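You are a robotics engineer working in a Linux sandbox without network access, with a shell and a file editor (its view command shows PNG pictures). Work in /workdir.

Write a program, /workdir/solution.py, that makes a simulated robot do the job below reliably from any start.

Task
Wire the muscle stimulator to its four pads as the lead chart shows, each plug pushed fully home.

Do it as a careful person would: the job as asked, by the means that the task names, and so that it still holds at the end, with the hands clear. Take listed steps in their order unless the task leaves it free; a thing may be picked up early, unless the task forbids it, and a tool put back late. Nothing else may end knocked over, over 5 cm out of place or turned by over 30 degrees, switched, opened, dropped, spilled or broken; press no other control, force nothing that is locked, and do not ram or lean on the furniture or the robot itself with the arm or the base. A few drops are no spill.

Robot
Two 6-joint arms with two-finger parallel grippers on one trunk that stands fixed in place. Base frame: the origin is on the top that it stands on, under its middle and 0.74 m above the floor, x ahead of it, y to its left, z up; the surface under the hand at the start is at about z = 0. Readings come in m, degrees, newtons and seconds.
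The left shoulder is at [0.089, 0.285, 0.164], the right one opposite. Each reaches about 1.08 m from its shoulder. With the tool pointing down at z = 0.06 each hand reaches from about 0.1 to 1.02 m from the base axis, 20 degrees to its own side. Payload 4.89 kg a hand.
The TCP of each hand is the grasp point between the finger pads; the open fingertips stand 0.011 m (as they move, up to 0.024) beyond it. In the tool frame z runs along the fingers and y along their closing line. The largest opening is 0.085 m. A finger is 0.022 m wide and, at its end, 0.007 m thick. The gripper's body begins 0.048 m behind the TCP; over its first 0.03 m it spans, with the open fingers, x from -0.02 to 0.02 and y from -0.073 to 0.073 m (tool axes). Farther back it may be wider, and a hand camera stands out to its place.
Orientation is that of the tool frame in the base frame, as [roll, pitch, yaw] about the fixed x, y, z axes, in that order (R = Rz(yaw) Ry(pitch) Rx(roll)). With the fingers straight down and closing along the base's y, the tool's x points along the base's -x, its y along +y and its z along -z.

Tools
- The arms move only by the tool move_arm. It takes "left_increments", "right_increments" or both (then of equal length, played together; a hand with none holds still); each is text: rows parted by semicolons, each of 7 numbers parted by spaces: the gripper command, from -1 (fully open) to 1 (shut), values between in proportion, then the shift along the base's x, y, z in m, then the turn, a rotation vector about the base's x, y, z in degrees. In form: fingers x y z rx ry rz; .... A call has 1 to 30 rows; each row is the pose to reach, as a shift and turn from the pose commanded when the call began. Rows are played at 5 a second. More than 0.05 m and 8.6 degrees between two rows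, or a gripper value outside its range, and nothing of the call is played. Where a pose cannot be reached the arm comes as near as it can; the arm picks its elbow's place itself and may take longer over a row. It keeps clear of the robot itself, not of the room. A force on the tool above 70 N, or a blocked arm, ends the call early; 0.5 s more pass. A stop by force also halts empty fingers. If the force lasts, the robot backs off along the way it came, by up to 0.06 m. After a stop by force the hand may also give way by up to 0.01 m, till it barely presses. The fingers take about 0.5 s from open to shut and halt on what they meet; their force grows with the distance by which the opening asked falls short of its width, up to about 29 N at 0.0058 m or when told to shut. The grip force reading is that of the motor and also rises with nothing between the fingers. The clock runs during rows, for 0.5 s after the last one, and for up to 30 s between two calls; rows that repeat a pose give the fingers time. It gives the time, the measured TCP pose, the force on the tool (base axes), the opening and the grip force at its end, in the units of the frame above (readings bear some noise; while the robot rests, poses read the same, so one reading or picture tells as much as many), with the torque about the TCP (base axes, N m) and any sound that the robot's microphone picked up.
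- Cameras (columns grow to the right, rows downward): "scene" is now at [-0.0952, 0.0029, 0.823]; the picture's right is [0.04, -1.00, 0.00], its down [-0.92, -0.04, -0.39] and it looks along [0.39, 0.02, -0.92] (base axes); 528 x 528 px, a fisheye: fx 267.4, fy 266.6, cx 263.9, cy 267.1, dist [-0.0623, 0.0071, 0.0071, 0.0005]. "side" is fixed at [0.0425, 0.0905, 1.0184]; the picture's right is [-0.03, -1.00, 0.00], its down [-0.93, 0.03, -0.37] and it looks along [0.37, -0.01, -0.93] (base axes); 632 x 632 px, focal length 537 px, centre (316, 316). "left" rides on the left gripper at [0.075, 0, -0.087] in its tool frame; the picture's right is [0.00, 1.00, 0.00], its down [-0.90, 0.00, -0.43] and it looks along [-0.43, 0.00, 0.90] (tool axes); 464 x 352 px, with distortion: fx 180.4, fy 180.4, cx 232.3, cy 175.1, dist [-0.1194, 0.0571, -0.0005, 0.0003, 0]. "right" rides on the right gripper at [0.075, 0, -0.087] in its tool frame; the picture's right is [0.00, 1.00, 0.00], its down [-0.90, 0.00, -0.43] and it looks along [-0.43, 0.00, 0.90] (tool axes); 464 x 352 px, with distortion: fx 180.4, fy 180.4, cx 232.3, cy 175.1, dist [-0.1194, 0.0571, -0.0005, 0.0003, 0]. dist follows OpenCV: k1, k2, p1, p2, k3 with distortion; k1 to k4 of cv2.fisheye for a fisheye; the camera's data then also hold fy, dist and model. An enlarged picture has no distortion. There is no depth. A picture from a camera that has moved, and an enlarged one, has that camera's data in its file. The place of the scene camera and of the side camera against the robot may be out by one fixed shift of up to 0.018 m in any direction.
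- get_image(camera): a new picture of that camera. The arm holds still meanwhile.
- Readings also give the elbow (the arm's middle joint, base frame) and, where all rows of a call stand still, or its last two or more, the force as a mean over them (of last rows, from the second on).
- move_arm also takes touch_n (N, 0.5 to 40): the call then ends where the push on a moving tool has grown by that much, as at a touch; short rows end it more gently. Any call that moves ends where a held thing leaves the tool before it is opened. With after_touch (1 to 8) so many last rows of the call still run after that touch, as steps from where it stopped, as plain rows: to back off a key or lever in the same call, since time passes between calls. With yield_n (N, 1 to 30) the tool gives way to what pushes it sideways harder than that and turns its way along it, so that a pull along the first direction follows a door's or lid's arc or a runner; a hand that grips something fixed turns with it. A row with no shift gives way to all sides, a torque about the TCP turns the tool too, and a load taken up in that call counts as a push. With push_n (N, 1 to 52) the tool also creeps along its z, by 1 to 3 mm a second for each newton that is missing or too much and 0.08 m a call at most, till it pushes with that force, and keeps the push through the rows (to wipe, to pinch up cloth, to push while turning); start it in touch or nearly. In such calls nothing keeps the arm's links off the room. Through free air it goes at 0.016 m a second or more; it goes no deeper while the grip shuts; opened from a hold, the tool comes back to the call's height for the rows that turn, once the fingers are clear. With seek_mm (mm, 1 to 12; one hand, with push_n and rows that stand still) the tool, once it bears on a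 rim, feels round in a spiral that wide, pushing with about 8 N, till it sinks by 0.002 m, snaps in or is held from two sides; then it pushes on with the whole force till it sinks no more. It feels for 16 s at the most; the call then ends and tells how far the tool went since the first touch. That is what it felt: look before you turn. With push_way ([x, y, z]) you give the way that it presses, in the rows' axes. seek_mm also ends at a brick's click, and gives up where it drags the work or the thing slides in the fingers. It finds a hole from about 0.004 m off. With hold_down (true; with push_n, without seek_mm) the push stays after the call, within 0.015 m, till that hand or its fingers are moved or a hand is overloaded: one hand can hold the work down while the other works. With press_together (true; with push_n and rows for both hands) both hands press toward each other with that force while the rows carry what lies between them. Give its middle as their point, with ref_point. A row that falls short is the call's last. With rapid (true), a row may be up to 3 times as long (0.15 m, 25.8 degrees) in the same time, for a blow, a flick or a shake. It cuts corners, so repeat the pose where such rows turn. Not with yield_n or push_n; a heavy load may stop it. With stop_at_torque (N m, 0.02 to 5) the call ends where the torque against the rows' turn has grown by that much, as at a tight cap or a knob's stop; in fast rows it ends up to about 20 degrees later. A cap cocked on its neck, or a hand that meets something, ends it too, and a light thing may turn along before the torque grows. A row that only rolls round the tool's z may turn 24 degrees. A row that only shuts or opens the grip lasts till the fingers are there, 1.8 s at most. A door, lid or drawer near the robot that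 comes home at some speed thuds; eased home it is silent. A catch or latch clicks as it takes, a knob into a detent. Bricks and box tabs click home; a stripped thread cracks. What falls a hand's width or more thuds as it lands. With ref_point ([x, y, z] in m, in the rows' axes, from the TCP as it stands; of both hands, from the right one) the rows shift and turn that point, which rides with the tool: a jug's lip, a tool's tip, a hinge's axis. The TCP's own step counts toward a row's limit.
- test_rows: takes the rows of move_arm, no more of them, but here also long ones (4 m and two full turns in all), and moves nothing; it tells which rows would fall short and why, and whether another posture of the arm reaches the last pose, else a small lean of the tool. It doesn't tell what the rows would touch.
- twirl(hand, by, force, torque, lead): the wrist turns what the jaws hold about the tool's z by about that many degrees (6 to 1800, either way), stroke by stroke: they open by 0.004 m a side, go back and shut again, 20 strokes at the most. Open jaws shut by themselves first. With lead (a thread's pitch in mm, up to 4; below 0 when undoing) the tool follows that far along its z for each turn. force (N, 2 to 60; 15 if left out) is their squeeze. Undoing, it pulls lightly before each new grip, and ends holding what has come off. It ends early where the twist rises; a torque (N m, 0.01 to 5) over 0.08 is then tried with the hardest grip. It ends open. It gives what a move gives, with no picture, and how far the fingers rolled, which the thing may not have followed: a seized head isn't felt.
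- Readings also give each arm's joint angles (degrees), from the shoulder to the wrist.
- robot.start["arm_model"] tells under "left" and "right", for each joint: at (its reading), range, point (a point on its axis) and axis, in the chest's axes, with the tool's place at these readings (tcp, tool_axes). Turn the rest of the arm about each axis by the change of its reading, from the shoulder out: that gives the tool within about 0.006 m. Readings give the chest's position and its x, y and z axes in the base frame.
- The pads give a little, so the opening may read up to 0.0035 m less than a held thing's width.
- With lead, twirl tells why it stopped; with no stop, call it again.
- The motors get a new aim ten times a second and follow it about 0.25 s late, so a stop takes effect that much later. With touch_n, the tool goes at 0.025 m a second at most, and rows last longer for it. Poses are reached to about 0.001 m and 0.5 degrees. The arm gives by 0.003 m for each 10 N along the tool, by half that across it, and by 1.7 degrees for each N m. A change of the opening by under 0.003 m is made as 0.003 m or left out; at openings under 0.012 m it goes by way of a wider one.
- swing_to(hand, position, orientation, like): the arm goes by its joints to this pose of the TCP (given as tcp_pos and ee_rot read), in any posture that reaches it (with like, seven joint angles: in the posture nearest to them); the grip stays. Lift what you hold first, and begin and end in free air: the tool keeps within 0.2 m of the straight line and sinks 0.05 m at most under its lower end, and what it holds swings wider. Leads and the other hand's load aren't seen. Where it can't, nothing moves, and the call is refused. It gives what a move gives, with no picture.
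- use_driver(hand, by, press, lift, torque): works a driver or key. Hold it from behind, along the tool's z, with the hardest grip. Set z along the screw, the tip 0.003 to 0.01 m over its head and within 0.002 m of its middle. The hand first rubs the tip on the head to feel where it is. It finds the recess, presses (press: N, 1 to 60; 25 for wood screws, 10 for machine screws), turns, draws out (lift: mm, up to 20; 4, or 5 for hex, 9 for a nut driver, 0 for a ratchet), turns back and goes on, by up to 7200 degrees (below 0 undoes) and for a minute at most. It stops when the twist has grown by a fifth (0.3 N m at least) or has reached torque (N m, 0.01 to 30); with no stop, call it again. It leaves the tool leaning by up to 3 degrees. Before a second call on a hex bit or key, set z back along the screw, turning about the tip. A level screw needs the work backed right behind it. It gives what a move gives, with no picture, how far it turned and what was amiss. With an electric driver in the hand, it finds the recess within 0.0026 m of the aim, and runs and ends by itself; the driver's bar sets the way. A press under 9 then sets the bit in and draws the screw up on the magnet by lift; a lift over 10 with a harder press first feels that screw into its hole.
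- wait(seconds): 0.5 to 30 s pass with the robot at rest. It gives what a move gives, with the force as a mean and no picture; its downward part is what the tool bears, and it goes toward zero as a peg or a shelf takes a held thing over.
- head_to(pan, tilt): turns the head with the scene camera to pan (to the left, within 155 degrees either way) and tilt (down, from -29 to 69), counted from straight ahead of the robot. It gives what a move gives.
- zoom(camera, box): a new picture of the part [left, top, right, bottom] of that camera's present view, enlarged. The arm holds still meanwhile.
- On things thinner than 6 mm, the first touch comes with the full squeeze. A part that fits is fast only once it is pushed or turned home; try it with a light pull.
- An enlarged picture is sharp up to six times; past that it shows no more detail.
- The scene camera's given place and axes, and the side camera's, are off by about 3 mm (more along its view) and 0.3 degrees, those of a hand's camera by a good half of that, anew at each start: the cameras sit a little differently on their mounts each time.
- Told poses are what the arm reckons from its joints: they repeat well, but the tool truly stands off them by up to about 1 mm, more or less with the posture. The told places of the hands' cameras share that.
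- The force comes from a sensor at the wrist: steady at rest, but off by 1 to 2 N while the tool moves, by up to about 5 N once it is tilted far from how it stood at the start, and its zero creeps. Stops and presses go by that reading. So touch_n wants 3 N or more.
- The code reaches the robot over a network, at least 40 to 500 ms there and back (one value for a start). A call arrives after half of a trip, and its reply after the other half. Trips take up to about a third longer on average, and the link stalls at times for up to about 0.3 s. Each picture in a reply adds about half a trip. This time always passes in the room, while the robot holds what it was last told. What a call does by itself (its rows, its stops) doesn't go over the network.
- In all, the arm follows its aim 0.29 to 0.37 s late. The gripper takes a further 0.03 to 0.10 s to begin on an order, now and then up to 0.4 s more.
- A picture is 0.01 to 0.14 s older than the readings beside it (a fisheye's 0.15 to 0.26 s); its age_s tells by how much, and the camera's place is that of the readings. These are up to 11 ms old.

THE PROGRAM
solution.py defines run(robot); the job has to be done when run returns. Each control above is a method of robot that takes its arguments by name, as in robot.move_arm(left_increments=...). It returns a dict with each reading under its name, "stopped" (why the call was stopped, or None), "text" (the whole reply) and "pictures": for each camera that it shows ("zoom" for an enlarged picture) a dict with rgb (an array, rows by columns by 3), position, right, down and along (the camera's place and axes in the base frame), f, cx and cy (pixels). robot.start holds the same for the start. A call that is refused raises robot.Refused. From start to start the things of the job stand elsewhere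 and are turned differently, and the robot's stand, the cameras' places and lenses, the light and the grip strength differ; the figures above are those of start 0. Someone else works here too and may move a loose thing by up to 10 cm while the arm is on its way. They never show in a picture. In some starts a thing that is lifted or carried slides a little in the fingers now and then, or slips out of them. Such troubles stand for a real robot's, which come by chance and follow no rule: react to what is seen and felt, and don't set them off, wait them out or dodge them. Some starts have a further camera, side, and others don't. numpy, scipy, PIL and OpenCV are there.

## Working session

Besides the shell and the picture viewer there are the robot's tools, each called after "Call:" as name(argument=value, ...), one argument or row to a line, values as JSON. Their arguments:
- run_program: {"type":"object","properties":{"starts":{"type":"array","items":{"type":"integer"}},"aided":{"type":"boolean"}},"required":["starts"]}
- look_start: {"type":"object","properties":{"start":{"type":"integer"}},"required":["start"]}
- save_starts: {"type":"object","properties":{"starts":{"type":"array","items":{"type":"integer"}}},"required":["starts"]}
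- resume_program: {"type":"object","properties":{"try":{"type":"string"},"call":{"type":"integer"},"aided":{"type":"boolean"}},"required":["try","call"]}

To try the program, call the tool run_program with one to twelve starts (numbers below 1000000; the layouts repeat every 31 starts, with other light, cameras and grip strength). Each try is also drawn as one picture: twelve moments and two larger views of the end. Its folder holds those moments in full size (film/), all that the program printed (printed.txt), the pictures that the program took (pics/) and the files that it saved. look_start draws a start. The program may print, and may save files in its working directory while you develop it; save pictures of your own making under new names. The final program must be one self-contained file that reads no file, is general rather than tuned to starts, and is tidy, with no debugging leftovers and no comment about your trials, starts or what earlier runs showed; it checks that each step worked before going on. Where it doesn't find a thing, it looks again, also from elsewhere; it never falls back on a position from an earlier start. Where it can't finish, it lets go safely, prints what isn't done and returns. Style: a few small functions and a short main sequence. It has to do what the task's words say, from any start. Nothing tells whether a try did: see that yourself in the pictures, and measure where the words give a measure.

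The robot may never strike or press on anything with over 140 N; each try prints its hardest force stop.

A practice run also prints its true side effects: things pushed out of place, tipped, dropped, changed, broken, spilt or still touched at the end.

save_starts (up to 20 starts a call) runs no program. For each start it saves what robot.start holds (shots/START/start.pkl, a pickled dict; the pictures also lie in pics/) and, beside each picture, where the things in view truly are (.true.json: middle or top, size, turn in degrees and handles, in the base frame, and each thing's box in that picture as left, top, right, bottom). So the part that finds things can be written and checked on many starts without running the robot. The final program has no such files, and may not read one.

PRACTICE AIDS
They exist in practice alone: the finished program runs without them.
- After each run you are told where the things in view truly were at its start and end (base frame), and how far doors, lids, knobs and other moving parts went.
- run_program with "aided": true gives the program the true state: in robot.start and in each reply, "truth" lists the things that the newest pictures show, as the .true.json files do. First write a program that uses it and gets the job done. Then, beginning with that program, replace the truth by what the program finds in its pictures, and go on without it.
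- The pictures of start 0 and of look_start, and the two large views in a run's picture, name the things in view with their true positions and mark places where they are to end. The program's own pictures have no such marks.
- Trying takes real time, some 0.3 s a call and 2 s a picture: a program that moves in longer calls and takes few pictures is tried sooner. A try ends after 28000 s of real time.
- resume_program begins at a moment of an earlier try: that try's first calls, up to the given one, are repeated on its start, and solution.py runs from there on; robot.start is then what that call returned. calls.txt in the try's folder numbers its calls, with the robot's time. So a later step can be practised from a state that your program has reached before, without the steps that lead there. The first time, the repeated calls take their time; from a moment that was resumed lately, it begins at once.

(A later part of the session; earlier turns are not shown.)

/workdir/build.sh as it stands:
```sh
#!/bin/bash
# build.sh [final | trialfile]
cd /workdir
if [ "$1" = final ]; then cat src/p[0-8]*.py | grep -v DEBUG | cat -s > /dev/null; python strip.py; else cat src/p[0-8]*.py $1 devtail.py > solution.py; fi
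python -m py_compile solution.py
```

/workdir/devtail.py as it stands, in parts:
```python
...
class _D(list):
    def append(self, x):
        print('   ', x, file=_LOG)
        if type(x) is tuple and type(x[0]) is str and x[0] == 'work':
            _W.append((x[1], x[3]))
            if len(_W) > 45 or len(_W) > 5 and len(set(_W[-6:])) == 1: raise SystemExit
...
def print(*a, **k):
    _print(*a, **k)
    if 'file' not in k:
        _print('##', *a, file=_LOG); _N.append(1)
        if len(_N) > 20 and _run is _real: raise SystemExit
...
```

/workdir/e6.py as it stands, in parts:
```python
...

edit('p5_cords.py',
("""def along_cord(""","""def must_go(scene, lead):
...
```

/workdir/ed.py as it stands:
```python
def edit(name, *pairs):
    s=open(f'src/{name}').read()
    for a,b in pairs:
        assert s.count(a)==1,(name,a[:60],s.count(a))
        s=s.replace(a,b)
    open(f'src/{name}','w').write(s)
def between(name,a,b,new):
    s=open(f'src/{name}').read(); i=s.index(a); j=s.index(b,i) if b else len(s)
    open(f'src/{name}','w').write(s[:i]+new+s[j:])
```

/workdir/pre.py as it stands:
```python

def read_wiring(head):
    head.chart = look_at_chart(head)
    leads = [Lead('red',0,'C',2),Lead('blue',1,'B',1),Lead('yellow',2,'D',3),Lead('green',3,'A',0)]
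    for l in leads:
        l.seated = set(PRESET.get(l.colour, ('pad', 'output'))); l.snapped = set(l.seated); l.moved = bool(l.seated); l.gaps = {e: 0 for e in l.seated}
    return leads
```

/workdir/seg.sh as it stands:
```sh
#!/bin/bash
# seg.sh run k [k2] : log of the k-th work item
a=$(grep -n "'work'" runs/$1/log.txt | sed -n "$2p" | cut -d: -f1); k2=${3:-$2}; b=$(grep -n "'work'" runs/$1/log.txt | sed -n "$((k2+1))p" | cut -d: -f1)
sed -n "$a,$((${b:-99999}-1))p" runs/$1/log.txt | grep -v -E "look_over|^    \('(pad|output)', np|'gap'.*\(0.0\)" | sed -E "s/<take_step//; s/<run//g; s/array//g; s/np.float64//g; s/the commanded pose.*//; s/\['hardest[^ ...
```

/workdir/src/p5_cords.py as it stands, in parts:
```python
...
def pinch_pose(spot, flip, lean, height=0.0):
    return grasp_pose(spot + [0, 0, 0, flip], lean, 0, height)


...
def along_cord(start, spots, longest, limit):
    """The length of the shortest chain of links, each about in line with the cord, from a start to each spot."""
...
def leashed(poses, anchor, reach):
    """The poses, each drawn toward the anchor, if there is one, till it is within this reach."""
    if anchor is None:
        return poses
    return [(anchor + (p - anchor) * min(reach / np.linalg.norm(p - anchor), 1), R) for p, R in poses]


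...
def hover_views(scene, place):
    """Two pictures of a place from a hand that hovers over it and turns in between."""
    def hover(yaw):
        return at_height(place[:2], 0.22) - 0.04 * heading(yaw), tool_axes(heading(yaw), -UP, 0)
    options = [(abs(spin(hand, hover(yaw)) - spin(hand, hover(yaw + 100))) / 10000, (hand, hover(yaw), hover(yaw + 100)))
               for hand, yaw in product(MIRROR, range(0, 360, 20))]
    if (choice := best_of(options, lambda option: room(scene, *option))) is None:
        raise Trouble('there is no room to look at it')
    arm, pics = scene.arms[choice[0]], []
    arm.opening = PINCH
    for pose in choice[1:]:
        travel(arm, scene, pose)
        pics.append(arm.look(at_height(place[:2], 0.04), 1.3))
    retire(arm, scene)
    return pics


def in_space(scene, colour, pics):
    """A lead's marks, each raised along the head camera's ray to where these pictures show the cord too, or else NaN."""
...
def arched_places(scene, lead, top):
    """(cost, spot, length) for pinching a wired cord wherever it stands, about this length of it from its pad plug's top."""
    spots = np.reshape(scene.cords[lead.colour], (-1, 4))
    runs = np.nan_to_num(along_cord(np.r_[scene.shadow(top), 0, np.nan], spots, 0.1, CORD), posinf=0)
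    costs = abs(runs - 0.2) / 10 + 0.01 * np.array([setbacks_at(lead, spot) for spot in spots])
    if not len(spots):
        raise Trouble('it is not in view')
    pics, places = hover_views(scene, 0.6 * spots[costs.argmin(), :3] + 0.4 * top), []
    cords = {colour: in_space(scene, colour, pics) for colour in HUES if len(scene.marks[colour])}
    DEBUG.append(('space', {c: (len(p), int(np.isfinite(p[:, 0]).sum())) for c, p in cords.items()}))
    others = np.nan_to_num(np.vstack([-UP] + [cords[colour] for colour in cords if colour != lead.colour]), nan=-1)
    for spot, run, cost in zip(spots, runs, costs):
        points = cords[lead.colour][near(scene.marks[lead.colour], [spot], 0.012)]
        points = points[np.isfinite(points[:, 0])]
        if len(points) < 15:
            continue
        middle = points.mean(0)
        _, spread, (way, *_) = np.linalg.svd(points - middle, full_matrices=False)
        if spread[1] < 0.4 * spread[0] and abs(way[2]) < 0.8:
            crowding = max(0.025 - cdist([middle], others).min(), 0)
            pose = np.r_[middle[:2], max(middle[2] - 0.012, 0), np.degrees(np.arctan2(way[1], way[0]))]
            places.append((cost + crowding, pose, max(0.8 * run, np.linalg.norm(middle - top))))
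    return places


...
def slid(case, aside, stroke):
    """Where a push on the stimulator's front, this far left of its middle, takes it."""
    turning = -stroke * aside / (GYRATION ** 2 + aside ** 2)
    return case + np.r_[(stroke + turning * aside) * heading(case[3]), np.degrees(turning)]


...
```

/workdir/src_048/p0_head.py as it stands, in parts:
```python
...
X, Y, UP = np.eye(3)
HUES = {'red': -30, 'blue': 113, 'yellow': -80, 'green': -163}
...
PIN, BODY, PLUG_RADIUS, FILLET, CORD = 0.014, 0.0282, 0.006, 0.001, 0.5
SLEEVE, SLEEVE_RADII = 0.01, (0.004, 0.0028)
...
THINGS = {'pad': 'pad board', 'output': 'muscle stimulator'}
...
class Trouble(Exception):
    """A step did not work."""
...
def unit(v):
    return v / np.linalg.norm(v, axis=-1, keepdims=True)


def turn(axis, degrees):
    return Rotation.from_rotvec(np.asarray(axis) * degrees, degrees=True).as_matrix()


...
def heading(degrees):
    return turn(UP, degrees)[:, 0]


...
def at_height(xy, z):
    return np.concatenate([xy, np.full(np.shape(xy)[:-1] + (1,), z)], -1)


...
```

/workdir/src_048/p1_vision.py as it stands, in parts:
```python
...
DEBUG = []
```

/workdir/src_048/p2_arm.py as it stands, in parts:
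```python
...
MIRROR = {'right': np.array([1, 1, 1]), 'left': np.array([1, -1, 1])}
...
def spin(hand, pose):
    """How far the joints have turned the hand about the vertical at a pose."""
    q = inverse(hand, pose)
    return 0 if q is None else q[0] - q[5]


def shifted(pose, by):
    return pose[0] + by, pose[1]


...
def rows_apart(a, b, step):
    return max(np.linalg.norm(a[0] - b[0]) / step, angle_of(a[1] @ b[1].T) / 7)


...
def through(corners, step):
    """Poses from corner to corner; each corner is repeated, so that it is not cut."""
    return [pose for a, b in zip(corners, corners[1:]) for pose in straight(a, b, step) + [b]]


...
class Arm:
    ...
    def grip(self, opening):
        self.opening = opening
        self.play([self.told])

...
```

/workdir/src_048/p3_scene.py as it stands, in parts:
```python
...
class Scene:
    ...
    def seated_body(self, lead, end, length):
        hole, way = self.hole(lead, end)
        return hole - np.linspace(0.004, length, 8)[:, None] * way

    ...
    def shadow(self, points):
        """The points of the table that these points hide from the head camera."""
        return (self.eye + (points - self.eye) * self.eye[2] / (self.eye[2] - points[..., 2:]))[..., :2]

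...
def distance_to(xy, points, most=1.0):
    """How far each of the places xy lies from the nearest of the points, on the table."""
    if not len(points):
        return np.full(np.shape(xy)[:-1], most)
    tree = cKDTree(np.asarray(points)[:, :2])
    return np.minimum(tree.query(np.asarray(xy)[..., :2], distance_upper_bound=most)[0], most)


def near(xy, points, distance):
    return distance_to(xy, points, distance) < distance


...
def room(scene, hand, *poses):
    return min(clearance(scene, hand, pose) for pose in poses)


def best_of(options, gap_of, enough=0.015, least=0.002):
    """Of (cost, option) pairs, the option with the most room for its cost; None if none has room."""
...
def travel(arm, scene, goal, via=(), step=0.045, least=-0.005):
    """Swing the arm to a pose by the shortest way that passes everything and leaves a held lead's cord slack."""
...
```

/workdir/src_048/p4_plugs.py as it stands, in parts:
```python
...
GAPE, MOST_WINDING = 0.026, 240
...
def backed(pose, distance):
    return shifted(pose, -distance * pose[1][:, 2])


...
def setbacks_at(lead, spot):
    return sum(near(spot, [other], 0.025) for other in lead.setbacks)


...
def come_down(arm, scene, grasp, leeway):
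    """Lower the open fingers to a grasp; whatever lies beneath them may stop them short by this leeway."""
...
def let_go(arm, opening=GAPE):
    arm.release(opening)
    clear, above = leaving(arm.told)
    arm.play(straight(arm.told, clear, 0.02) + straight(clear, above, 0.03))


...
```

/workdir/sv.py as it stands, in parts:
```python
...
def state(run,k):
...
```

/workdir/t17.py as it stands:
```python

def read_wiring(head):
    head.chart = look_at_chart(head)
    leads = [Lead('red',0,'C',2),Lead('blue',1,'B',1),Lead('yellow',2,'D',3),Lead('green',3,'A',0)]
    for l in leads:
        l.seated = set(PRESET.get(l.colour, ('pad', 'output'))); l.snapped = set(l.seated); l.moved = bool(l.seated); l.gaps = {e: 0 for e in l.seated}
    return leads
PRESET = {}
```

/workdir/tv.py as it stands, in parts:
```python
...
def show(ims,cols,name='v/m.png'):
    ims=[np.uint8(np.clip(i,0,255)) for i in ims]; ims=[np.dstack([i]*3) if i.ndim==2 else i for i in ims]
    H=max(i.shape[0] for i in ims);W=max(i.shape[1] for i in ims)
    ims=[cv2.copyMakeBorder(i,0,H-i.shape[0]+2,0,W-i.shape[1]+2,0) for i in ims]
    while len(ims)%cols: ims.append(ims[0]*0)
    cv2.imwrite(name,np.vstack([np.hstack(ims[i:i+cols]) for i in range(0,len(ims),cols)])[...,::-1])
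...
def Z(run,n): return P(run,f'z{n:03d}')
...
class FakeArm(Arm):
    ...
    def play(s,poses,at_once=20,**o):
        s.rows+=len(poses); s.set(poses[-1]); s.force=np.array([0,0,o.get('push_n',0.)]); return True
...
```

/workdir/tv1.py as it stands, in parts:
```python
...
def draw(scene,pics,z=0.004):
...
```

View /workdir/v/m.png

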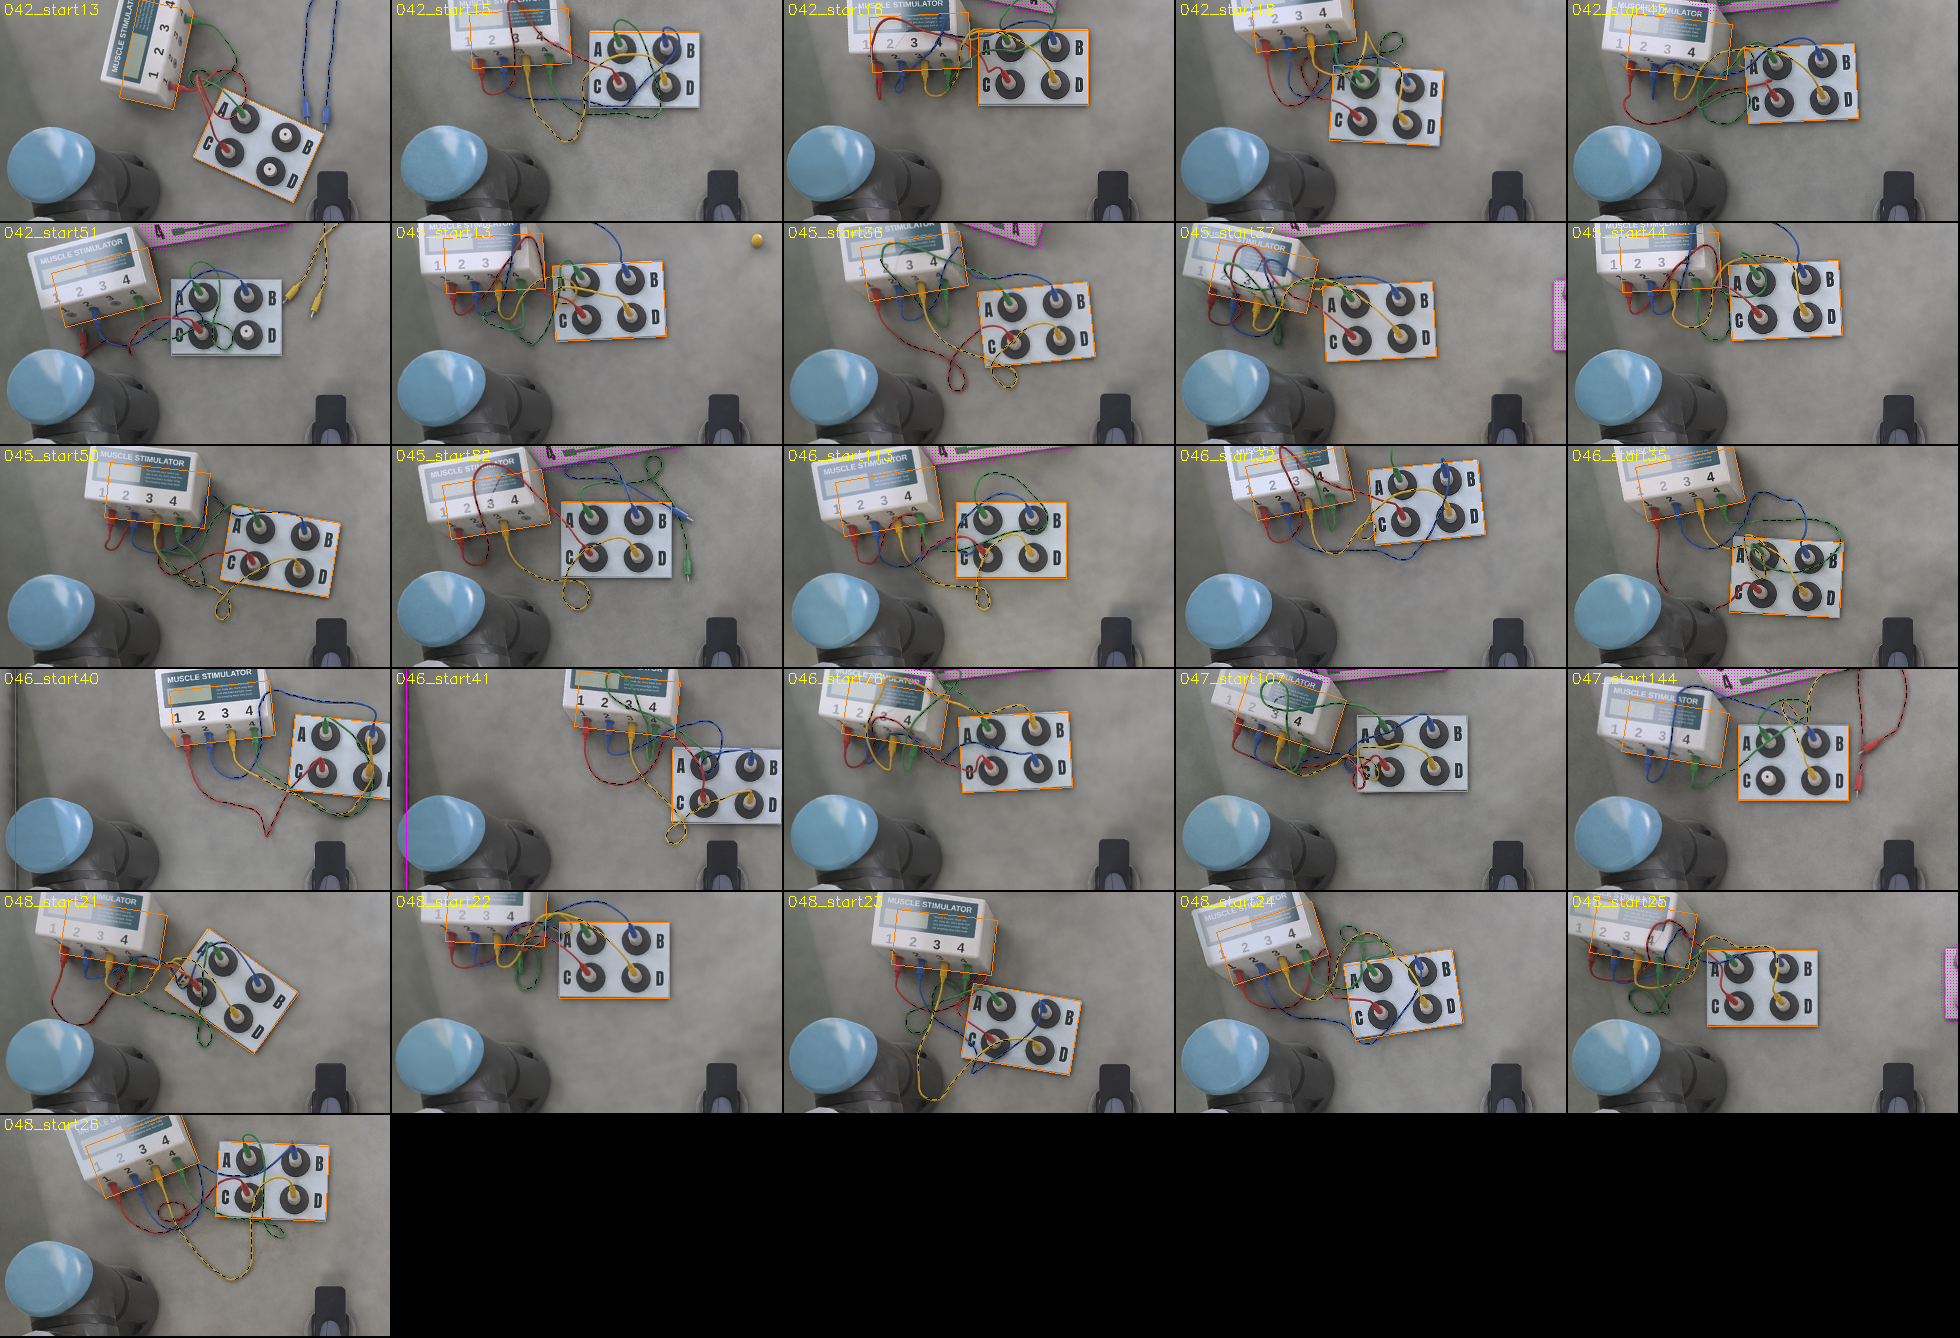

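```bash
cd /workdir && cat > sp.py <<'E'
from sv import *
def spview(run,k,zs,colour):
    sc,pics=state(run,k); hp=[Z(run,n)['pic'] for n in zs]
    im=np.full((420,900,3),255,np.uint8); C={'red':(255,0,0),'blue':(0,0,255),'yellow':(200,160,0),'green':(0,150,0)}
    for c in HUES:
        P=in_space(sc,c,hp)
        for p in P[np.isfinite(P[:,0])]:
            cv2.circle(im,(int((0.55-p[1])*1000),int((0.4-p[0])*1000)),0,C[c],-1)
            cv2.circle(im,(450+int((0.55-p[1])*1000),int((0.2-p[2])*1000)),0,C[c],-1)
            cv2.circle(im,(450+int(p[0]*1000),200+int((0.2-p[2])*1000)),0,C[c],-1)
    return sc,pics,hp,im
if __name__=='__main__':
    run=sys.argv[1]; sc,pics,hp,im=spview(run,int(sys.argv[2]),[int(sys.argv[3]),int(sys.argv[3])+1],'yellow')
    sc2,pics2=state(run,int(sys.argv[4]))
    show([im,np.hstack([cv2.resize(p['rgb'],(464,352)) for p in hp]),np.hstack([draw(sc,pics)[110:,170:600],draw(sc2,pics2)[110:,170:600]])],1)
E
python sp.py 049_start23 1 13 4
```

```text
(no output)
```

View /workdir/v/m.png

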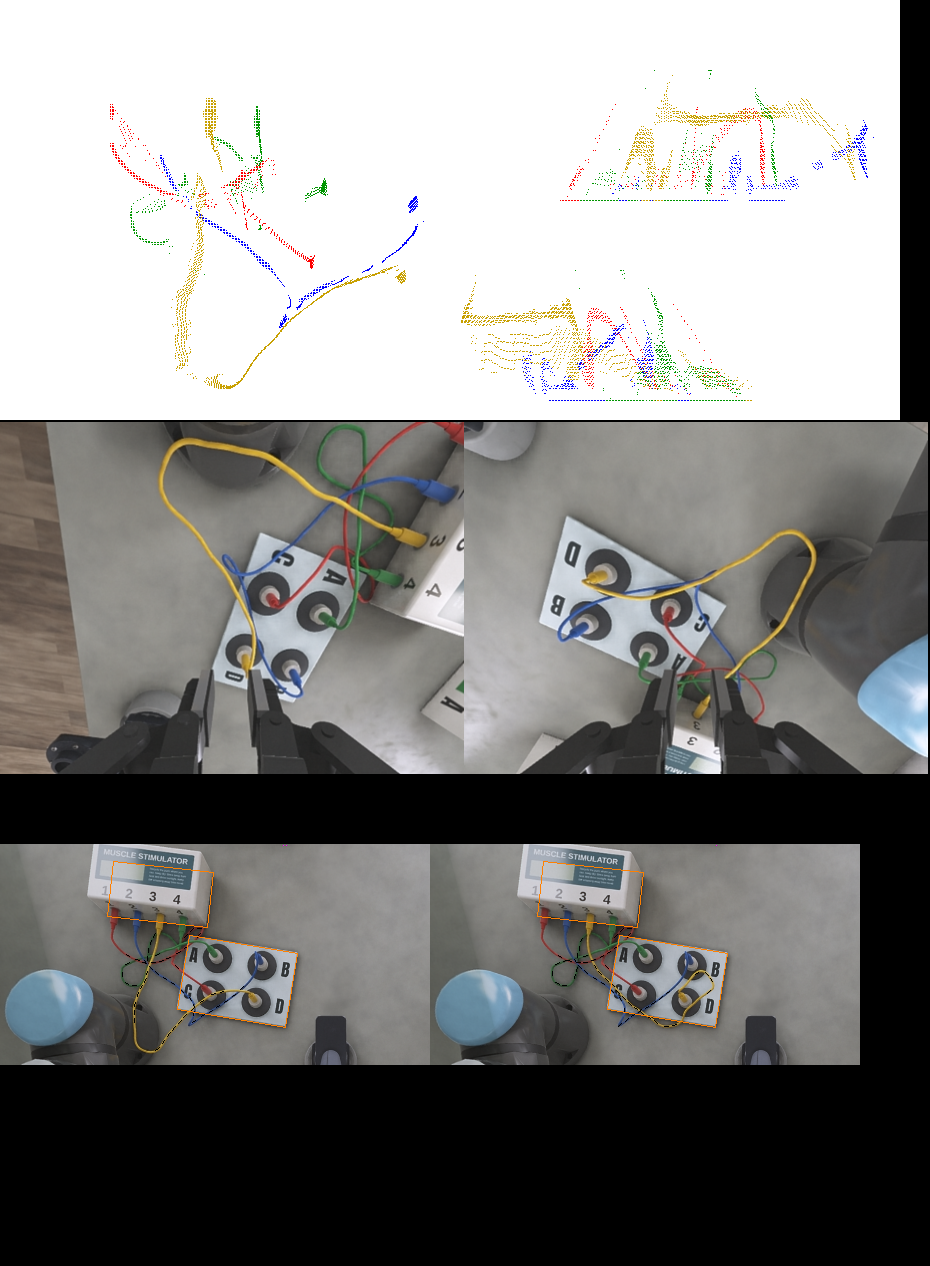

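```bash
cd /workdir && cat > q.py <<'E'
from ed import *
edit('p5_cords.py',
('''    """Two pictures of a place from a hand that hovers over it and turns in between."""
''','''    """Two pictures of a place from a hand that hovers over it, from sides unlike each other's and the head's."""
'''),
('''    options = [(abs(spin(hand, hover(yaw)) - spin(hand, hover(yaw + 100))) / 10000, (hand, hover(yaw), hover(yaw + 100)))
               for hand, yaw in product(MIRROR, range(0, 360, 20))]
''','''    options = [(heading(yaw)[:2] @ unit(scene.eye[:2] - place[:2]) / 100, (hand, hover(yaw - 55), hover(yaw + 55)))
               for hand, yaw in product(MIRROR, range(0, 360, 20))]
'''),
('''        points = cords[lead.colour][near(scene.marks[lead.colour], [spot], 0.012)]
        points = points[np.isfinite(points[:, 0])]
        if len(points) < 15:
            continue
        middle = points.mean(0)
        _, spread, (way, *_) = np.linalg.svd(points - middle, full_matrices=False)
        if spread[1] < 0.4 * spread[0] and abs(way[2]) < 0.8:
            crowding = max(0.025 - cdist([middle], others).min(), 0)
            pose = np.r_[middle[:2], max(middle[2] - 0.012, 0), np.degrees(np.arctan2(way[1], way[0]))]
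            places.append((cost + crowding, pose, max(0.8 * run, np.linalg.norm(middle - top))))
    return places
''','''        points = cords[lead.colour][near(scene.marks[lead.colour], [spot], 0.015)]
        points = points[np.isfinite(points[:, 0])]
        if len(points) > 25:
            middle = np.median(points, 0)
            _, spread, (way, _) = np.linalg.svd(points[:, :2] - middle[:2], full_matrices=False)
            doubt = points[:, 2].std() + spread[1] / spread[0] / 50 + max(0.025 - cdist([middle], others).min(), 0)
            pose = np.r_[middle[:2], max(middle[2] - 0.014, 0), np.degrees(np.arctan2(way[1], way[0]))]
            places.append((cost + doubt, pose, max(0.8 * run, np.linalg.norm(middle - top))))
    return places
'''))
E
python q.py; cat > q.py <<'E'
from sv import *
import tv
np.set_printoptions(precision=3)
sc,pics=state('049_start23',1); l=sc.leads[2]; l.gaps={'pad':0,'output':0}
top=sc.seated_body(l,'pad',BODY+SLEEVE)[-1]
class A(FakeArm):
    n=13
    def look(s,*a): print('look',s.hand,s.pose[0],s.pose[1][:,0],s.q.round()); A.n+=1; return Z('049_start23',A.n-1)['pic']
sc.arms={h:A(h) for h in MIRROR}
for c,p,n in sorted(arched_places(sc,l,top),key=lambda x:x[0])[:12]: print(round(c,3),p,round(n,3))
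E
python q.py; grep -n "'work'" runs/046_start35/log.txt | tail -1 | cut -c1-50; tail -8 runs/046_start35/log.txt | cut -c1-100
```

```text
look right [0.045 0.25  0.22 ] [ 0.996  0.087 -0.   ] [  80.   24.   79.  103.   90. -105.]
look right [0.102 0.217 0.22 ] [-0.423  0.906 -0.   ] [ 74.  20.  85. 105.  90. 139.]
0.005 [  0.031   0.301   0.066 -32.449] 0.18
0.005 [  0.044   0.292   0.066 -40.086] 0.165
0.006 [  0.055   0.281   0.068 -45.463] 0.151
0.008 [  0.068   0.27    0.068 -39.722] 0.135
0.01 [  0.018   0.31    0.068 -48.014] 0.194
0.01 [  0.079   0.26    0.07  -45.636] 0.122
0.012 [  0.088   0.25    0.071 -52.195] 0.11
0.015 [  0.104   0.229   0.074 -54.422] 0.086
0.02 [  0.115   0.206   0.076 -70.555] 0.064
0.023 [  0.119   0.194   0.074 -71.723] 0.051
0.036 [ 0.153  0.35   0.03  -0.71 ] 0.207
0.036 [  0.123   0.358   0.044 -13.271] 0.211
563:    ('work', 'yellow', ['output'], 'plug_in', 
424 t918 rise<retire<withdraw r [0.2602 0.3593 0.2596] [-160, -6, 8] F [-0.3, 0.0, -1.6] w 0.0263 0.
425 t923 travel<retire<withdraw r [-0.031  -0.1735  0.6657] [-180, 1, -95] F [0.1, 0.5, -0.7] w 0.02
426 t924 travel<retire<withdraw r [-0.0401 -0.2133  0.6715] [-180, 0, -100] F [0.0, -0.2, -0.9] w 0.
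427 z112 look<look_over<survey scene real 1737
428 z113 look<look_over<survey scene real 1738
429 z114 look<look_over<survey scene real 1738
    ('pad', np.float32(0.77))
    ('output', np.float32(0.57))
```

```bash
cd /workdir && cat pre.py > t17.py && cat >> t17.py <<'E'
PRESET = {}
_laf = lies_at_foot
def lies_at_foot(scene, lead): return lead.tugs < 1 or _laf(scene, lead)
E
./build.sh t17.py
```

```text
(no output)
```

Call:
resume_program(
  try="048_start23",
  call=374,
  aided=true,
)

```text
start 23: the program ran to its end; ended at 972 s after 110 calls; force stops 0; side effects: none; picture: runs/050_start23/film.png
truly, at the start (base frame, m): red lead middle [0.373, -0.062, 0.002]; red plug middle [0.228, -0.028, 0.006], turned -95.0 degrees; red plug middle [0.224, -0.073, 0.006], turned -95.0 degrees; blue lead middle [0.204, -0.116, 0.002]; blue plug middle [0.064, -0.059, 0.006], turned -96.0 degrees; blue plug middle [0.059, -0.105, 0.006], turned -96.0 degrees; yellow lead middle [0.309, 0.591, 0.003]; yellow plug middle [0.177, 0.663, 0.006], turned -104.0 degrees; yellow plug middle [0.163, 0.619, 0.006], turned -110.0 degrees; green lead middle [0.318, 0.605, 0.004]; green plug middle [0.177, 0.565, 0.006], turned -70.0 degrees; green plug middle [0.189, 0.525, 0.006], turned -71.0 degrees; lead chart middle [0.533, 0.224, 0.089], turned -98.0 degrees; muscle stimulator middle [0.34, 0.343, 0.037], turned -97.0 degrees; clear tube middle [0.295, -0.275, 0.064], turned 180.0 degrees; leaflet middle [0.831, -0.08, 0.133], turned 90.0 degrees
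truly, at the end (base frame, m): red lead middle [0.155, 0.269, 0.038]; red plug middle [0.107, 0.161, 0.04], turned 32.0 degrees; red plug middle [0.281, 0.417, 0.036], turned -97.0 degrees; blue lead middle [0.148, 0.225, 0.042]; blue plug middle [0.21, 0.108, 0.04], turned 126.0 degrees; blue plug middle [0.276, 0.373, 0.036], turned -96.0 degrees; yellow lead middle [0.113, 0.213, 0.039]; yellow plug middle [0.143, 0.078, 0.04], turned 88.0 degrees; yellow plug middle [0.271, 0.329, 0.036], turned 84.0 degrees; green lead middle [0.196, 0.307, 0.03]; green plug middle [0.266, 0.286, 0.036], turned 83.0 degrees; green plug middle [0.175, 0.191, 0.04], turned 24.0 degrees
```

```bash
cd /workdir && W=150 ./seg.sh 050_start23 1 6 | grep -v "travel<\|rise<\|look<\|state\|space\|come_down\|let_go" | cut -c1-150; python sv.py 050_start23 1 2 3 4 5
```

```text
 ('work', 'red', [], 'tug_cord', ([0.1365, 0.2362, 0.028 ]), [])
 ('draw', 'right', ([0.1893, 0.3016, 0.0386]), (0.09070396152282331), ([0.1382, 0.1963, 0.07 ]))
33 t792 grip<tug_cord r [0.1894 0.3017 0.0383] [-180, -20, 45] F [-1.1, -2.0, 1.0] w 0.0025 30.0 
34 t799 tug_cord r [0.1764 0.2753 0.1506] [-180, -20, 45] F [-0.7, -0.5, 0.1] w 0.0025 29.2 
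35 t806 tug_cord r [0.1385 0.1966 0.0952] [-180, -20, 45] F [-1.1, -1.7, 1.3] w 0.0025 29.3 
36 t808 tug_cord r [0.138 0.1964 0.07 ] [-180, -20, 45] F [0.1, -1.7, 1.8] w 0.0025 30.0 
 ('work', 'blue', [], 'tug_cord', ([0.1853, 0.131 , 0.028 ]), [])
 ('draw', 'right', ([0.1097, 0.1604, 0.0435]), (0.08730821746120465), ([0.1976, 0.0929, 0.045 ]))
58 t858 grip<tug_cord r [0.1096 0.1601 0.0435] [-180, 0, -50] F [-0.1, 0.0, 0.3] w 0.0022 29.7 
59 t861 tug_cord r [0.1096 0.1599 0.0939] [-180, 0, -50] F [-0.5, -1.4, -2.4] w 0.0025 29.7 row 13 (right hand): TOUCH; the
 ('work', 'yellow', [], 'tug_cord', ([0.1416, 0.0747, 0.028 ]), [])
 ('draw', 'left', ([0.0444, 0.2311, 0.0258]), (0.19442835773777725), ([ 0.172 , -0.0562, 0.045 ]))
79 t908 grip<tug_cord l [0.0446 0.2314 0.0264] [-180, 20, -114] F [-0.2, 0.4, 1.0] w 0.0025 29.5 
80 t914 tug_cord l [0.0452 0.2312 0.1462] [180, 20, -114] F [2.3, 2.3, -0.6] w 0.0025 29.5 row 26 (left hand): TOUCH; the 
 ('work', 'green', [], 'tug_cord', ([0.1784, 0.1853, 0.028 ]), [])
 ('draw', 'right', ([0.1769, 0.2581, 0.0565]), (0.07532069317898801), ([0.1769, 0.1453, 0.045 ]))
100 t959 grip<tug_cord r [0.1768 0.2585 0.0568] [180, 0, -98] F [0.2, 0.2, -0.2] w 0.0022 29.8 
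101 t962 tug_cord r [0.1766 0.2581 0.1226] [180, 0, -98] F [0.1, 0.0, -1.5] w 0.0022 29.3 row 16 (right hand): TOUCH; the
```

View /workdir/v/m.png

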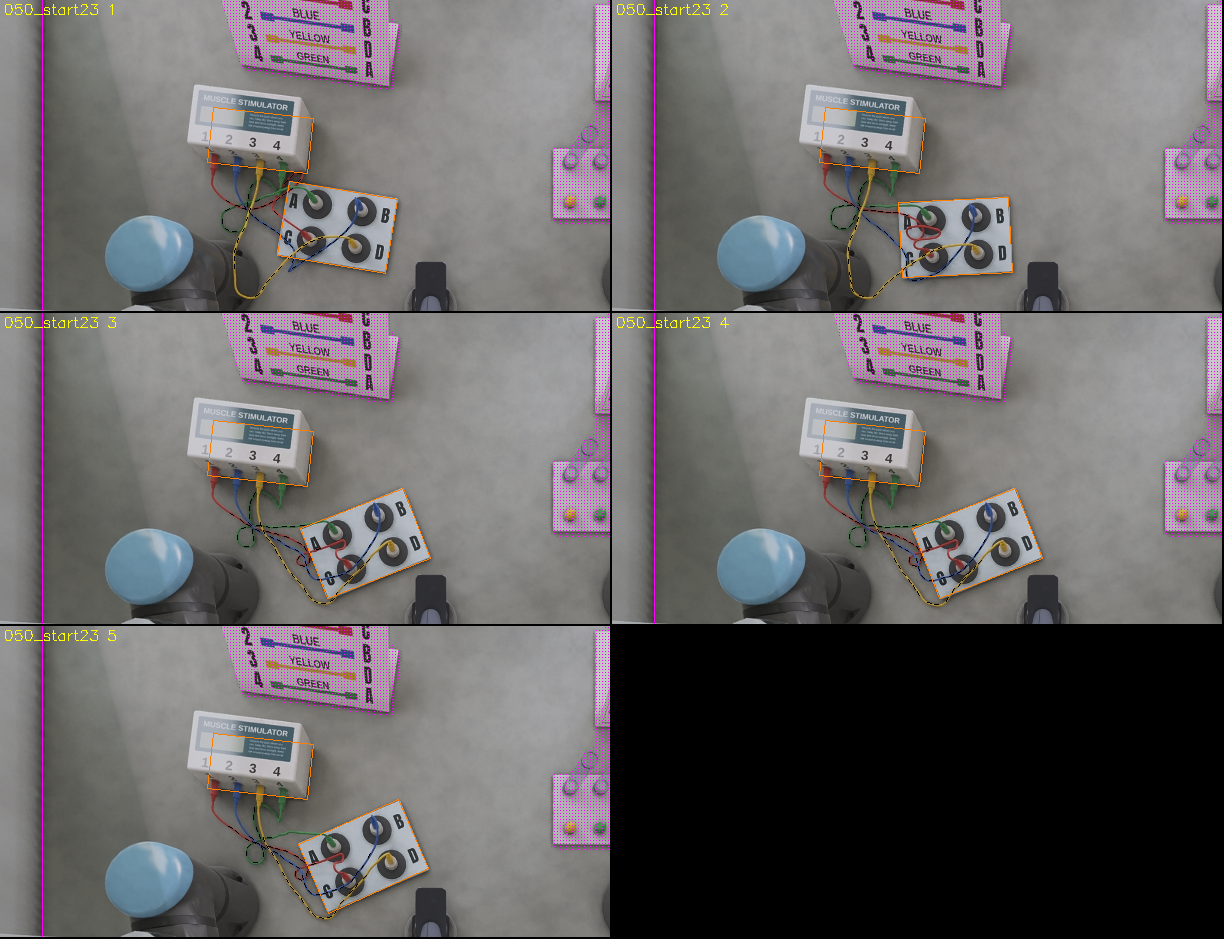

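```bash
cd /workdir && cat > q.py <<'E'
from ed import *
between('p5_cords.py','def arched_places','def slid(','''def arched_places(scene, lead, pad, output):
    """(cost, spot, length) for pinching a cord that is wired between these points, about this length of it from the pad."""
    if not (spots := scene.cords[lead.colour]):
        raise Trouble('it is not in view')
    runs = 0.85 * np.nan_to_num(along_cord(np.r_[scene.shadow(pad), 0, np.nan], spots, 0.1, CORD), posinf=0)
    costs = abs(runs - (CORD - np.linalg.norm(pad - output)) / 2) / 5 + [0.01 * setbacks_at(lead, spot) for spot in spots]
    pics, places = hover_views(scene, 0.7 * spots[costs.argmin()][:3] + 0.3 * pad), []
    cords = {colour: in_space(scene, colour, pics) for colour in HUES if len(scene.marks[colour])}
    others = np.nan_to_num(np.vstack([-UP] + [cords[colour] for colour in cords if colour != lead.colour]), nan=-1)
    for spot, run, cost in zip(spots, runs, costs):
        points = cords[lead.colour][near(scene.marks[lead.colour], [spot], 0.015)]
        points = points[np.isfinite(points[:, 0])]
        if len(points) > 25:
            middle = np.median(points, 0)
            _, spread, (way, _) = np.linalg.svd(points[:, :2] - middle[:2], full_matrices=False)
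            crowding = max(0.03 - distance_to(middle, others[others[:, 2] > middle[2] - 0.02]), 0)
            pose = np.r_[middle[:2], max(middle[2] - 0.014, 0), np.degrees(np.arctan2(way[1], way[0]))]
            places.append((cost + points[:, 2].std() + spread[1] / spread[0] / 50 + crowding, pose,
                           max(run, np.linalg.norm(middle - pad))))
    return places


def plan_draw(scene, pad, output, hand, grasp, length):
    """Poses that take a pinched cord over its pad plug and down beyond it, away from the robot; or None."""
    away, (start, R) = unit(unit((pad - output) * [1, 1, 0]) + 0.7 * X), grasp
    rest = max(CORD - length - 0.04, np.linalg.norm(start - output))

    def poses(goal):
        corners = start, at_height(0.8 * start[:2] + 0.2 * goal[:2], 0.13), at_height(goal[:2], 0.13), goal
        return leashed(leashed(through([(p, R) for p in corners], 0.005), output, rest), pad, length + 0.02)
    options = [(abs(veer) / 5000 + z / 5, at_height(pad[:2], z) + max(length - 0.05, 0.05) * turn(UP, veer) @ away)
               for veer, z in product(range(-60, 61, 20), (0.045, 0.07, 0.11))]
    goal = best_of(options, lambda goal: room(scene, hand, *poses(goal)[:8:-6]))
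    DEBUG.append(('draw', hand, grasp[0], length, goal))
    return None if goal is None else poses(goal)


def plan_tug(scene, lead):
    """(hand, grasp, poses) for drawing a wired cord away from the robot."""
    ends = [scene.seated_body(lead, end, BODY + SLEEVE)[-1] for end in THINGS]
    options = [(cost + abs(lean) / 4000, (hand, pinch_pose(spot, flip, lean), length)) for (cost, spot, length), hand, flip, lean
               in product(arched_places(scene, lead, *ends), MIRROR, (0, 180), (0, -20, 20))]
    while choice := best_of(options, lambda way: room(scene, way[0], shifted(way[1], 0.012 * UP), backed(way[1], 0.09))):
        hand, grasp, _ = choice
        if path := plan_draw(scene, *ends, *choice):
            return hand, grasp, path
        options = [(cost, way) for cost, way in options if way[0] != hand or rows_apart(way[1], grasp, 0.008) > 4]
    raise Trouble('there is no room to take it')


def tug_cord(scene, lead):
    """Draw a wired cord away from the robot, gently enough to leave its plugs in."""
    hand, grasp, path = plan_tug(scene, lead)
    arm = scene.arms[hand]
    lead.setbacks.append(scene.shadow(grasp[0]))
    arm.opening = GAPE
    travel(arm, scene, backed(grasp, 0.09))
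    come_down(arm, scene, grasp, 0.0105)
    arm.grip(0)
    if not 0.0006 < arm.width < 0.008:
        raise Trouble('it is not in the fingers')
    arm.play(path, 30, touch_n=4)
    let_go(arm)


''')
E
python q.py; cat pre.py > t17.py && echo "PRESET = {}" >> t17.py; ./build.sh t17.py; W=170 ./seg.sh 048_start25 3 4 | grep -v "look<\|travel<" | cut -c1-170
```

```text
 ('work', 'red', ['output'], 'plug_in', ([ 0.0975, 0.1225, 0. , 210. ]), ('output', 'left', 7))
70 t126 come_down<pick_plug<plug_in l [0.1062 0.1291 0.0477] [180, -7, -153] F [-0.7, -0.2, 0.7] w 0.026 0.0 
71 t128 come_down<pick_plug<plug_in l [0.1054 0.1282 0.0253] [180, -7, -153] F [-0.2, -0.5, 0.8] w 0.026 0.0 
 ('plug', 1.0, ([ 0.5836, 0.3738, -1.1913, -0.0853, -0.6882, -0.0265]))
 ('hold', ([ 0.0067, -0. , 0.0215]), ([0.9942, 0. , 0.1074]))
73 t129 grip<take<pick_plug l [0.1054 0.1282 0.0253] [180, -7, -153] F [-0.4, -0.1, 1.2] w 0.012 21.5 
74 t130 pick_plug<plug_in l [0.1051 0.1285 0.105 ] [180, -7, -153] F [-0.8, -0.2, 0.0] w 0.012 22.0 
 ('plug', 0.79, ([-0.3348, -0.2002, -0.1185, -0.0117, -0.1076, -0.0257]))
 ('aside', 0.2, 0.15, -0.3)
 ('flat', (1.0), ([ 0.3425, 0.5075, -0.0001, 1.6032, -0.1417, -0.017 ]))
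79 t139 take_aim<plug_in l [0.2736 0.5739 0.1239] [175, -6, 2] F [0.4, -0.2, 0.5] w 0.012 21.7 
 ('flat', (1.0), ([ 0.3425, 0.5078, -0.0001, 1.6133, -0.3003, -0.0786]))
 ('plug', 0.65, ([ 1.2806, 1.7538, 0.0127, -0.0131, -0.1247, -0.0346]))
 ('aside', -1.6, -1.65, 1.3)
 ('duck', (0.009), 0.0)
82 t142 approach<plug_in l [0.242 0.5712 0.0557] [175, -6, 2] F [-0.7, -0.6, 0.2] w 0.012 21.6 
83 t143 find_hole<plug_in l [0.2454 0.571 0.0557] [175, -6, 2] F [-0.9, -0.3, 0.3] w 0.012 22.1 
84 t144 find_hole<plug_in l [0.2469 0.5711 0.0559] [175, -6, 2] F [-0.5, -0.7, -0.3] w 0.0115 21.7 row 5 (left hand): TOUCH; the c
 ('peck', (0, 0), -0.7, (([ 0.0076, -0.0017, 0.0216]), ([0.9942, 0. , 0.1074])))
85 t145 find_hole<plug_in l [0.2425 0.571 0.0571] [175, -6, 2] F [-0.1, 0.0, 0.3] w 0.0115 21.7 
86 t146 find_hole<plug_in l [0.2449 0.5713 0.0548] [175, -6, 2] F [-0.3, -0.2, 0.2] w 0.0115 21.7 
87 t149 find_hole<plug_in l [0.2504 0.5721 0.0539] [175, -6, 2] F [-1.2, 0.5, -0.6] w 0.0115 22.0 row 10 (left hand): TOUCH; the 
 ('peck', (0, 1.6), 2.8, (([ 0.0076, -0.0017, 0.0216]), ([0.9942, 0. , 0.1074])))
90 t158 brace<push_home<plug_in r [0.3706 0.4199 0.1166] [-165, 2, 0] F [0.5, -0.9, 0.1] w 0.0115 0.1 oF [-4.1, 0.6, -2.9] 
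91 t162 bear_down<push_home<plug_in r [0.3709 0.4207 0.0953] [-164, 1, 0] F [-2.9, -1.8, 36.1] w 0.02 7.8 
92 t164 bear_down<push_home<plug_in r [0.3689 0.4204 0.0773] [-164, 2, 0] F [-1.6, -8.2, 4.6] w 0.074 4.8 row 4 (right hand): the held thing left the tool; 
93 t166 bear_down<push_home<plug_in r [0.369 0.425 0.0755] [-163, 1, 0] F [0.5, 1.4, 10.0] w 0.062 7.7 row 4 (right hand): the held thing left the tool; 
94 t167 bear_down<push_home<plug_in r [0.3696 0.4252 0.0598] [-163, 1, 1] F [-0.2, -3.8, 1.6] w 0.062 5.0 row 5 (right hand): the held thing left the tool; 
95 t169 bear_down<push_home<plug_in r [0.3699 0.427 0.0524] [-163, 0, 1] F [1.9, 0.8, 4.3] w 0.0673 2.6 row 4 (right hand): the held thing left the tool; 
96 t170 bear_down<push_home<plug_in r [0.3697 0.4276 0.0484] [-162, 0, 1] F [-0.1, -0.8, 4.4] w 0.0695 1.9 row 4 (right hand): the held thing left the tool; 
97 t172 bear_down<push_home<plug_in r [0.3707 0.4284 0.0439] [-160, 0, 1] F [-3.5, -9.3, 48.2] w 0.0725 2.2 
## red lead: the right hand does not bear on the stimulator
98 t174 ease_off<withdraw r [0.3699 0.427 0.0485] [-162, 0, 1] F [1.4, -3.3, 2.8] w 0.0715 1.0 
99 t175 ease_off<withdraw r [0.3705 0.4089 0.1038] [-162, 0, 1] F [0.6, -0.6, -0.7] w 0.0147 0.1 
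100 t176 grip<release<let_go l [0.2495 0.5716 0.0542] [175, -6, 2] F [-0.5, -0.2, 0.1] w 0.0255 0.1 
101 t178 let_go<withdraw l [0.2443 0.5753 0.1735] [175, -6, 2] F [-0.1, -0.3, -0.1] w 0.0255 0.2 
102 t184 rise<retire<withdraw r [0.3703 0.4088 0.2538] [-163, 0, 1] F [1.0, -1.0, -0.9] w 0.0125 0.0 
103 t185 rise<retire<withdraw r [0.3704 0.409 0.2592] [-162, 0, 1] F [0.3, -0.7, -1.0] w 0.0125 0.1 
106 t200 rise<retire<withdraw l [0.2444 0.5755 0.2597] [175, -6, 2] F [-0.1, 0.0, -0.3] w 0.0255 0.1 
 ('flat', (1.0), ([ 0.3399, 0.5062, 0.0026, 1.7173, -0.0559, -0.1805]))
 ('seat', 'red', -0.06, -0.2, -0.06)
 ('state', {'red': ['pad', 'output'], 'blue': [], 'yellow': [], 'green': []})
 ('work', 'red', ['output'], 'push_again', ([0.2836, 0.571 , 0.036 ]), '')
 ('flat', (1.0), ([ 0.3425, 0.5078, -0. , 1.5301, -0.138 , 0.029 ]))
116 t224 take_aim<push_again l [0.2714 0.5772 0.1228] [164, -16, 6] F [-0.4, -0.5, 0.4] w 0.0255 0.0 
 ('flat', (1.0), ([ 0.3426, 0.5077, -0. , 1.5132, -0.2559, -0.0459]))
118 t225 push_again l [0.2379 0.5856 0.0918] [164, -16, 6] F [-0.3, -0.6, 0.1] w 0.0255 0.0 
119 t227 push_again l [0.2496 0.5762 0.0554] [164, -15, 6] F [-0.5, -0.5, 0.5] w 0.0255 0.0 
120 t228 grip<push_again l [0.2496 0.5761 0.0553] [164, -15, 6] F [-0.2, -0.5, 0.3] w 0.0 17.4 
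## red lead: the red plug is not in the fingers
121 t229 grip<release<let_go l [0.2496 0.5761 0.0553] [164, -15, 6] F [-0.4, -0.5, 0.5] w 0.026 0.1 
122 t231 let_go<withdraw l [0.2356 0.5883 0.1715] [165, -15, 6] F [-0.4, -0.4, -0.3] w 0.026 0.0 
123 t236 rise<retire<withdraw l [0.2356 0.5886 0.2595] [164, -15, 6] F [-0.5, -0.6, -0.4] w 0.026 0.0 
 ('landing', 'left', ([ 0.234, 0.55 , 0. , 130. ]), (0, -35), (0.0700175473188579), (([ 0.54, 0.51, 0. , 150. ]), -90))
 ('state', {'red': ['pad'], 'blue': [], 'yellow': [], 'green': []})
```

Call:
resume_program(
  try="048_start23",
  call=374,
  aided=true,
)

```text
start 23: the program ran to its end; ended at 818 s after 45 calls; force stops 0; side effects: none; picture: runs/051_start23/film.png
truly, at the start (base frame, m): red lead middle [0.373, -0.062, 0.002]; red plug middle [0.228, -0.028, 0.006], turned -95.0 degrees; red plug middle [0.224, -0.073, 0.006], turned -95.0 degrees; blue lead middle [0.204, -0.116, 0.002]; blue plug middle [0.064, -0.059, 0.006], turned -96.0 degrees; blue plug middle [0.059, -0.105, 0.006], turned -96.0 degrees; yellow lead middle [0.309, 0.591, 0.003]; yellow plug middle [0.177, 0.663, 0.006], turned -104.0 degrees; yellow plug middle [0.163, 0.619, 0.006], turned -110.0 degrees; green lead middle [0.318, 0.605, 0.004]; green plug middle [0.177, 0.565, 0.006], turned -70.0 degrees; green plug middle [0.189, 0.525, 0.006], turned -71.0 degrees; lead chart middle [0.533, 0.224, 0.089], turned -98.0 degrees; muscle stimulator middle [0.34, 0.343, 0.037], turned -97.0 degrees; clear tube middle [0.295, -0.275, 0.064], turned 180.0 degrees; leaflet middle [0.831, -0.08, 0.133], turned 90.0 degrees
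truly, at the end (base frame, m): red lead middle [0.213, 0.294, 0.038]; red plug middle [0.15, 0.188, 0.04], turned 20.0 degrees; red plug middle [0.281, 0.417, 0.036], turned -97.0 degrees; blue lead middle [0.169, 0.229, 0.035]; blue plug middle [0.242, 0.117, 0.04], turned 120.0 degrees; blue plug middle [0.276, 0.373, 0.036], turned -96.0 degrees; yellow lead middle [0.157, 0.192, 0.082]; yellow plug middle [0.17, 0.1, 0.04], turned 79.0 degrees; yellow plug middle [0.271, 0.329, 0.036], turned 84.0 degrees; green lead middle [0.214, 0.324, 0.029]; green plug middle [0.266, 0.286, 0.036], turned 83.0 degrees; green plug middle [0.222, 0.205, 0.04], turned 14.0 degrees
```

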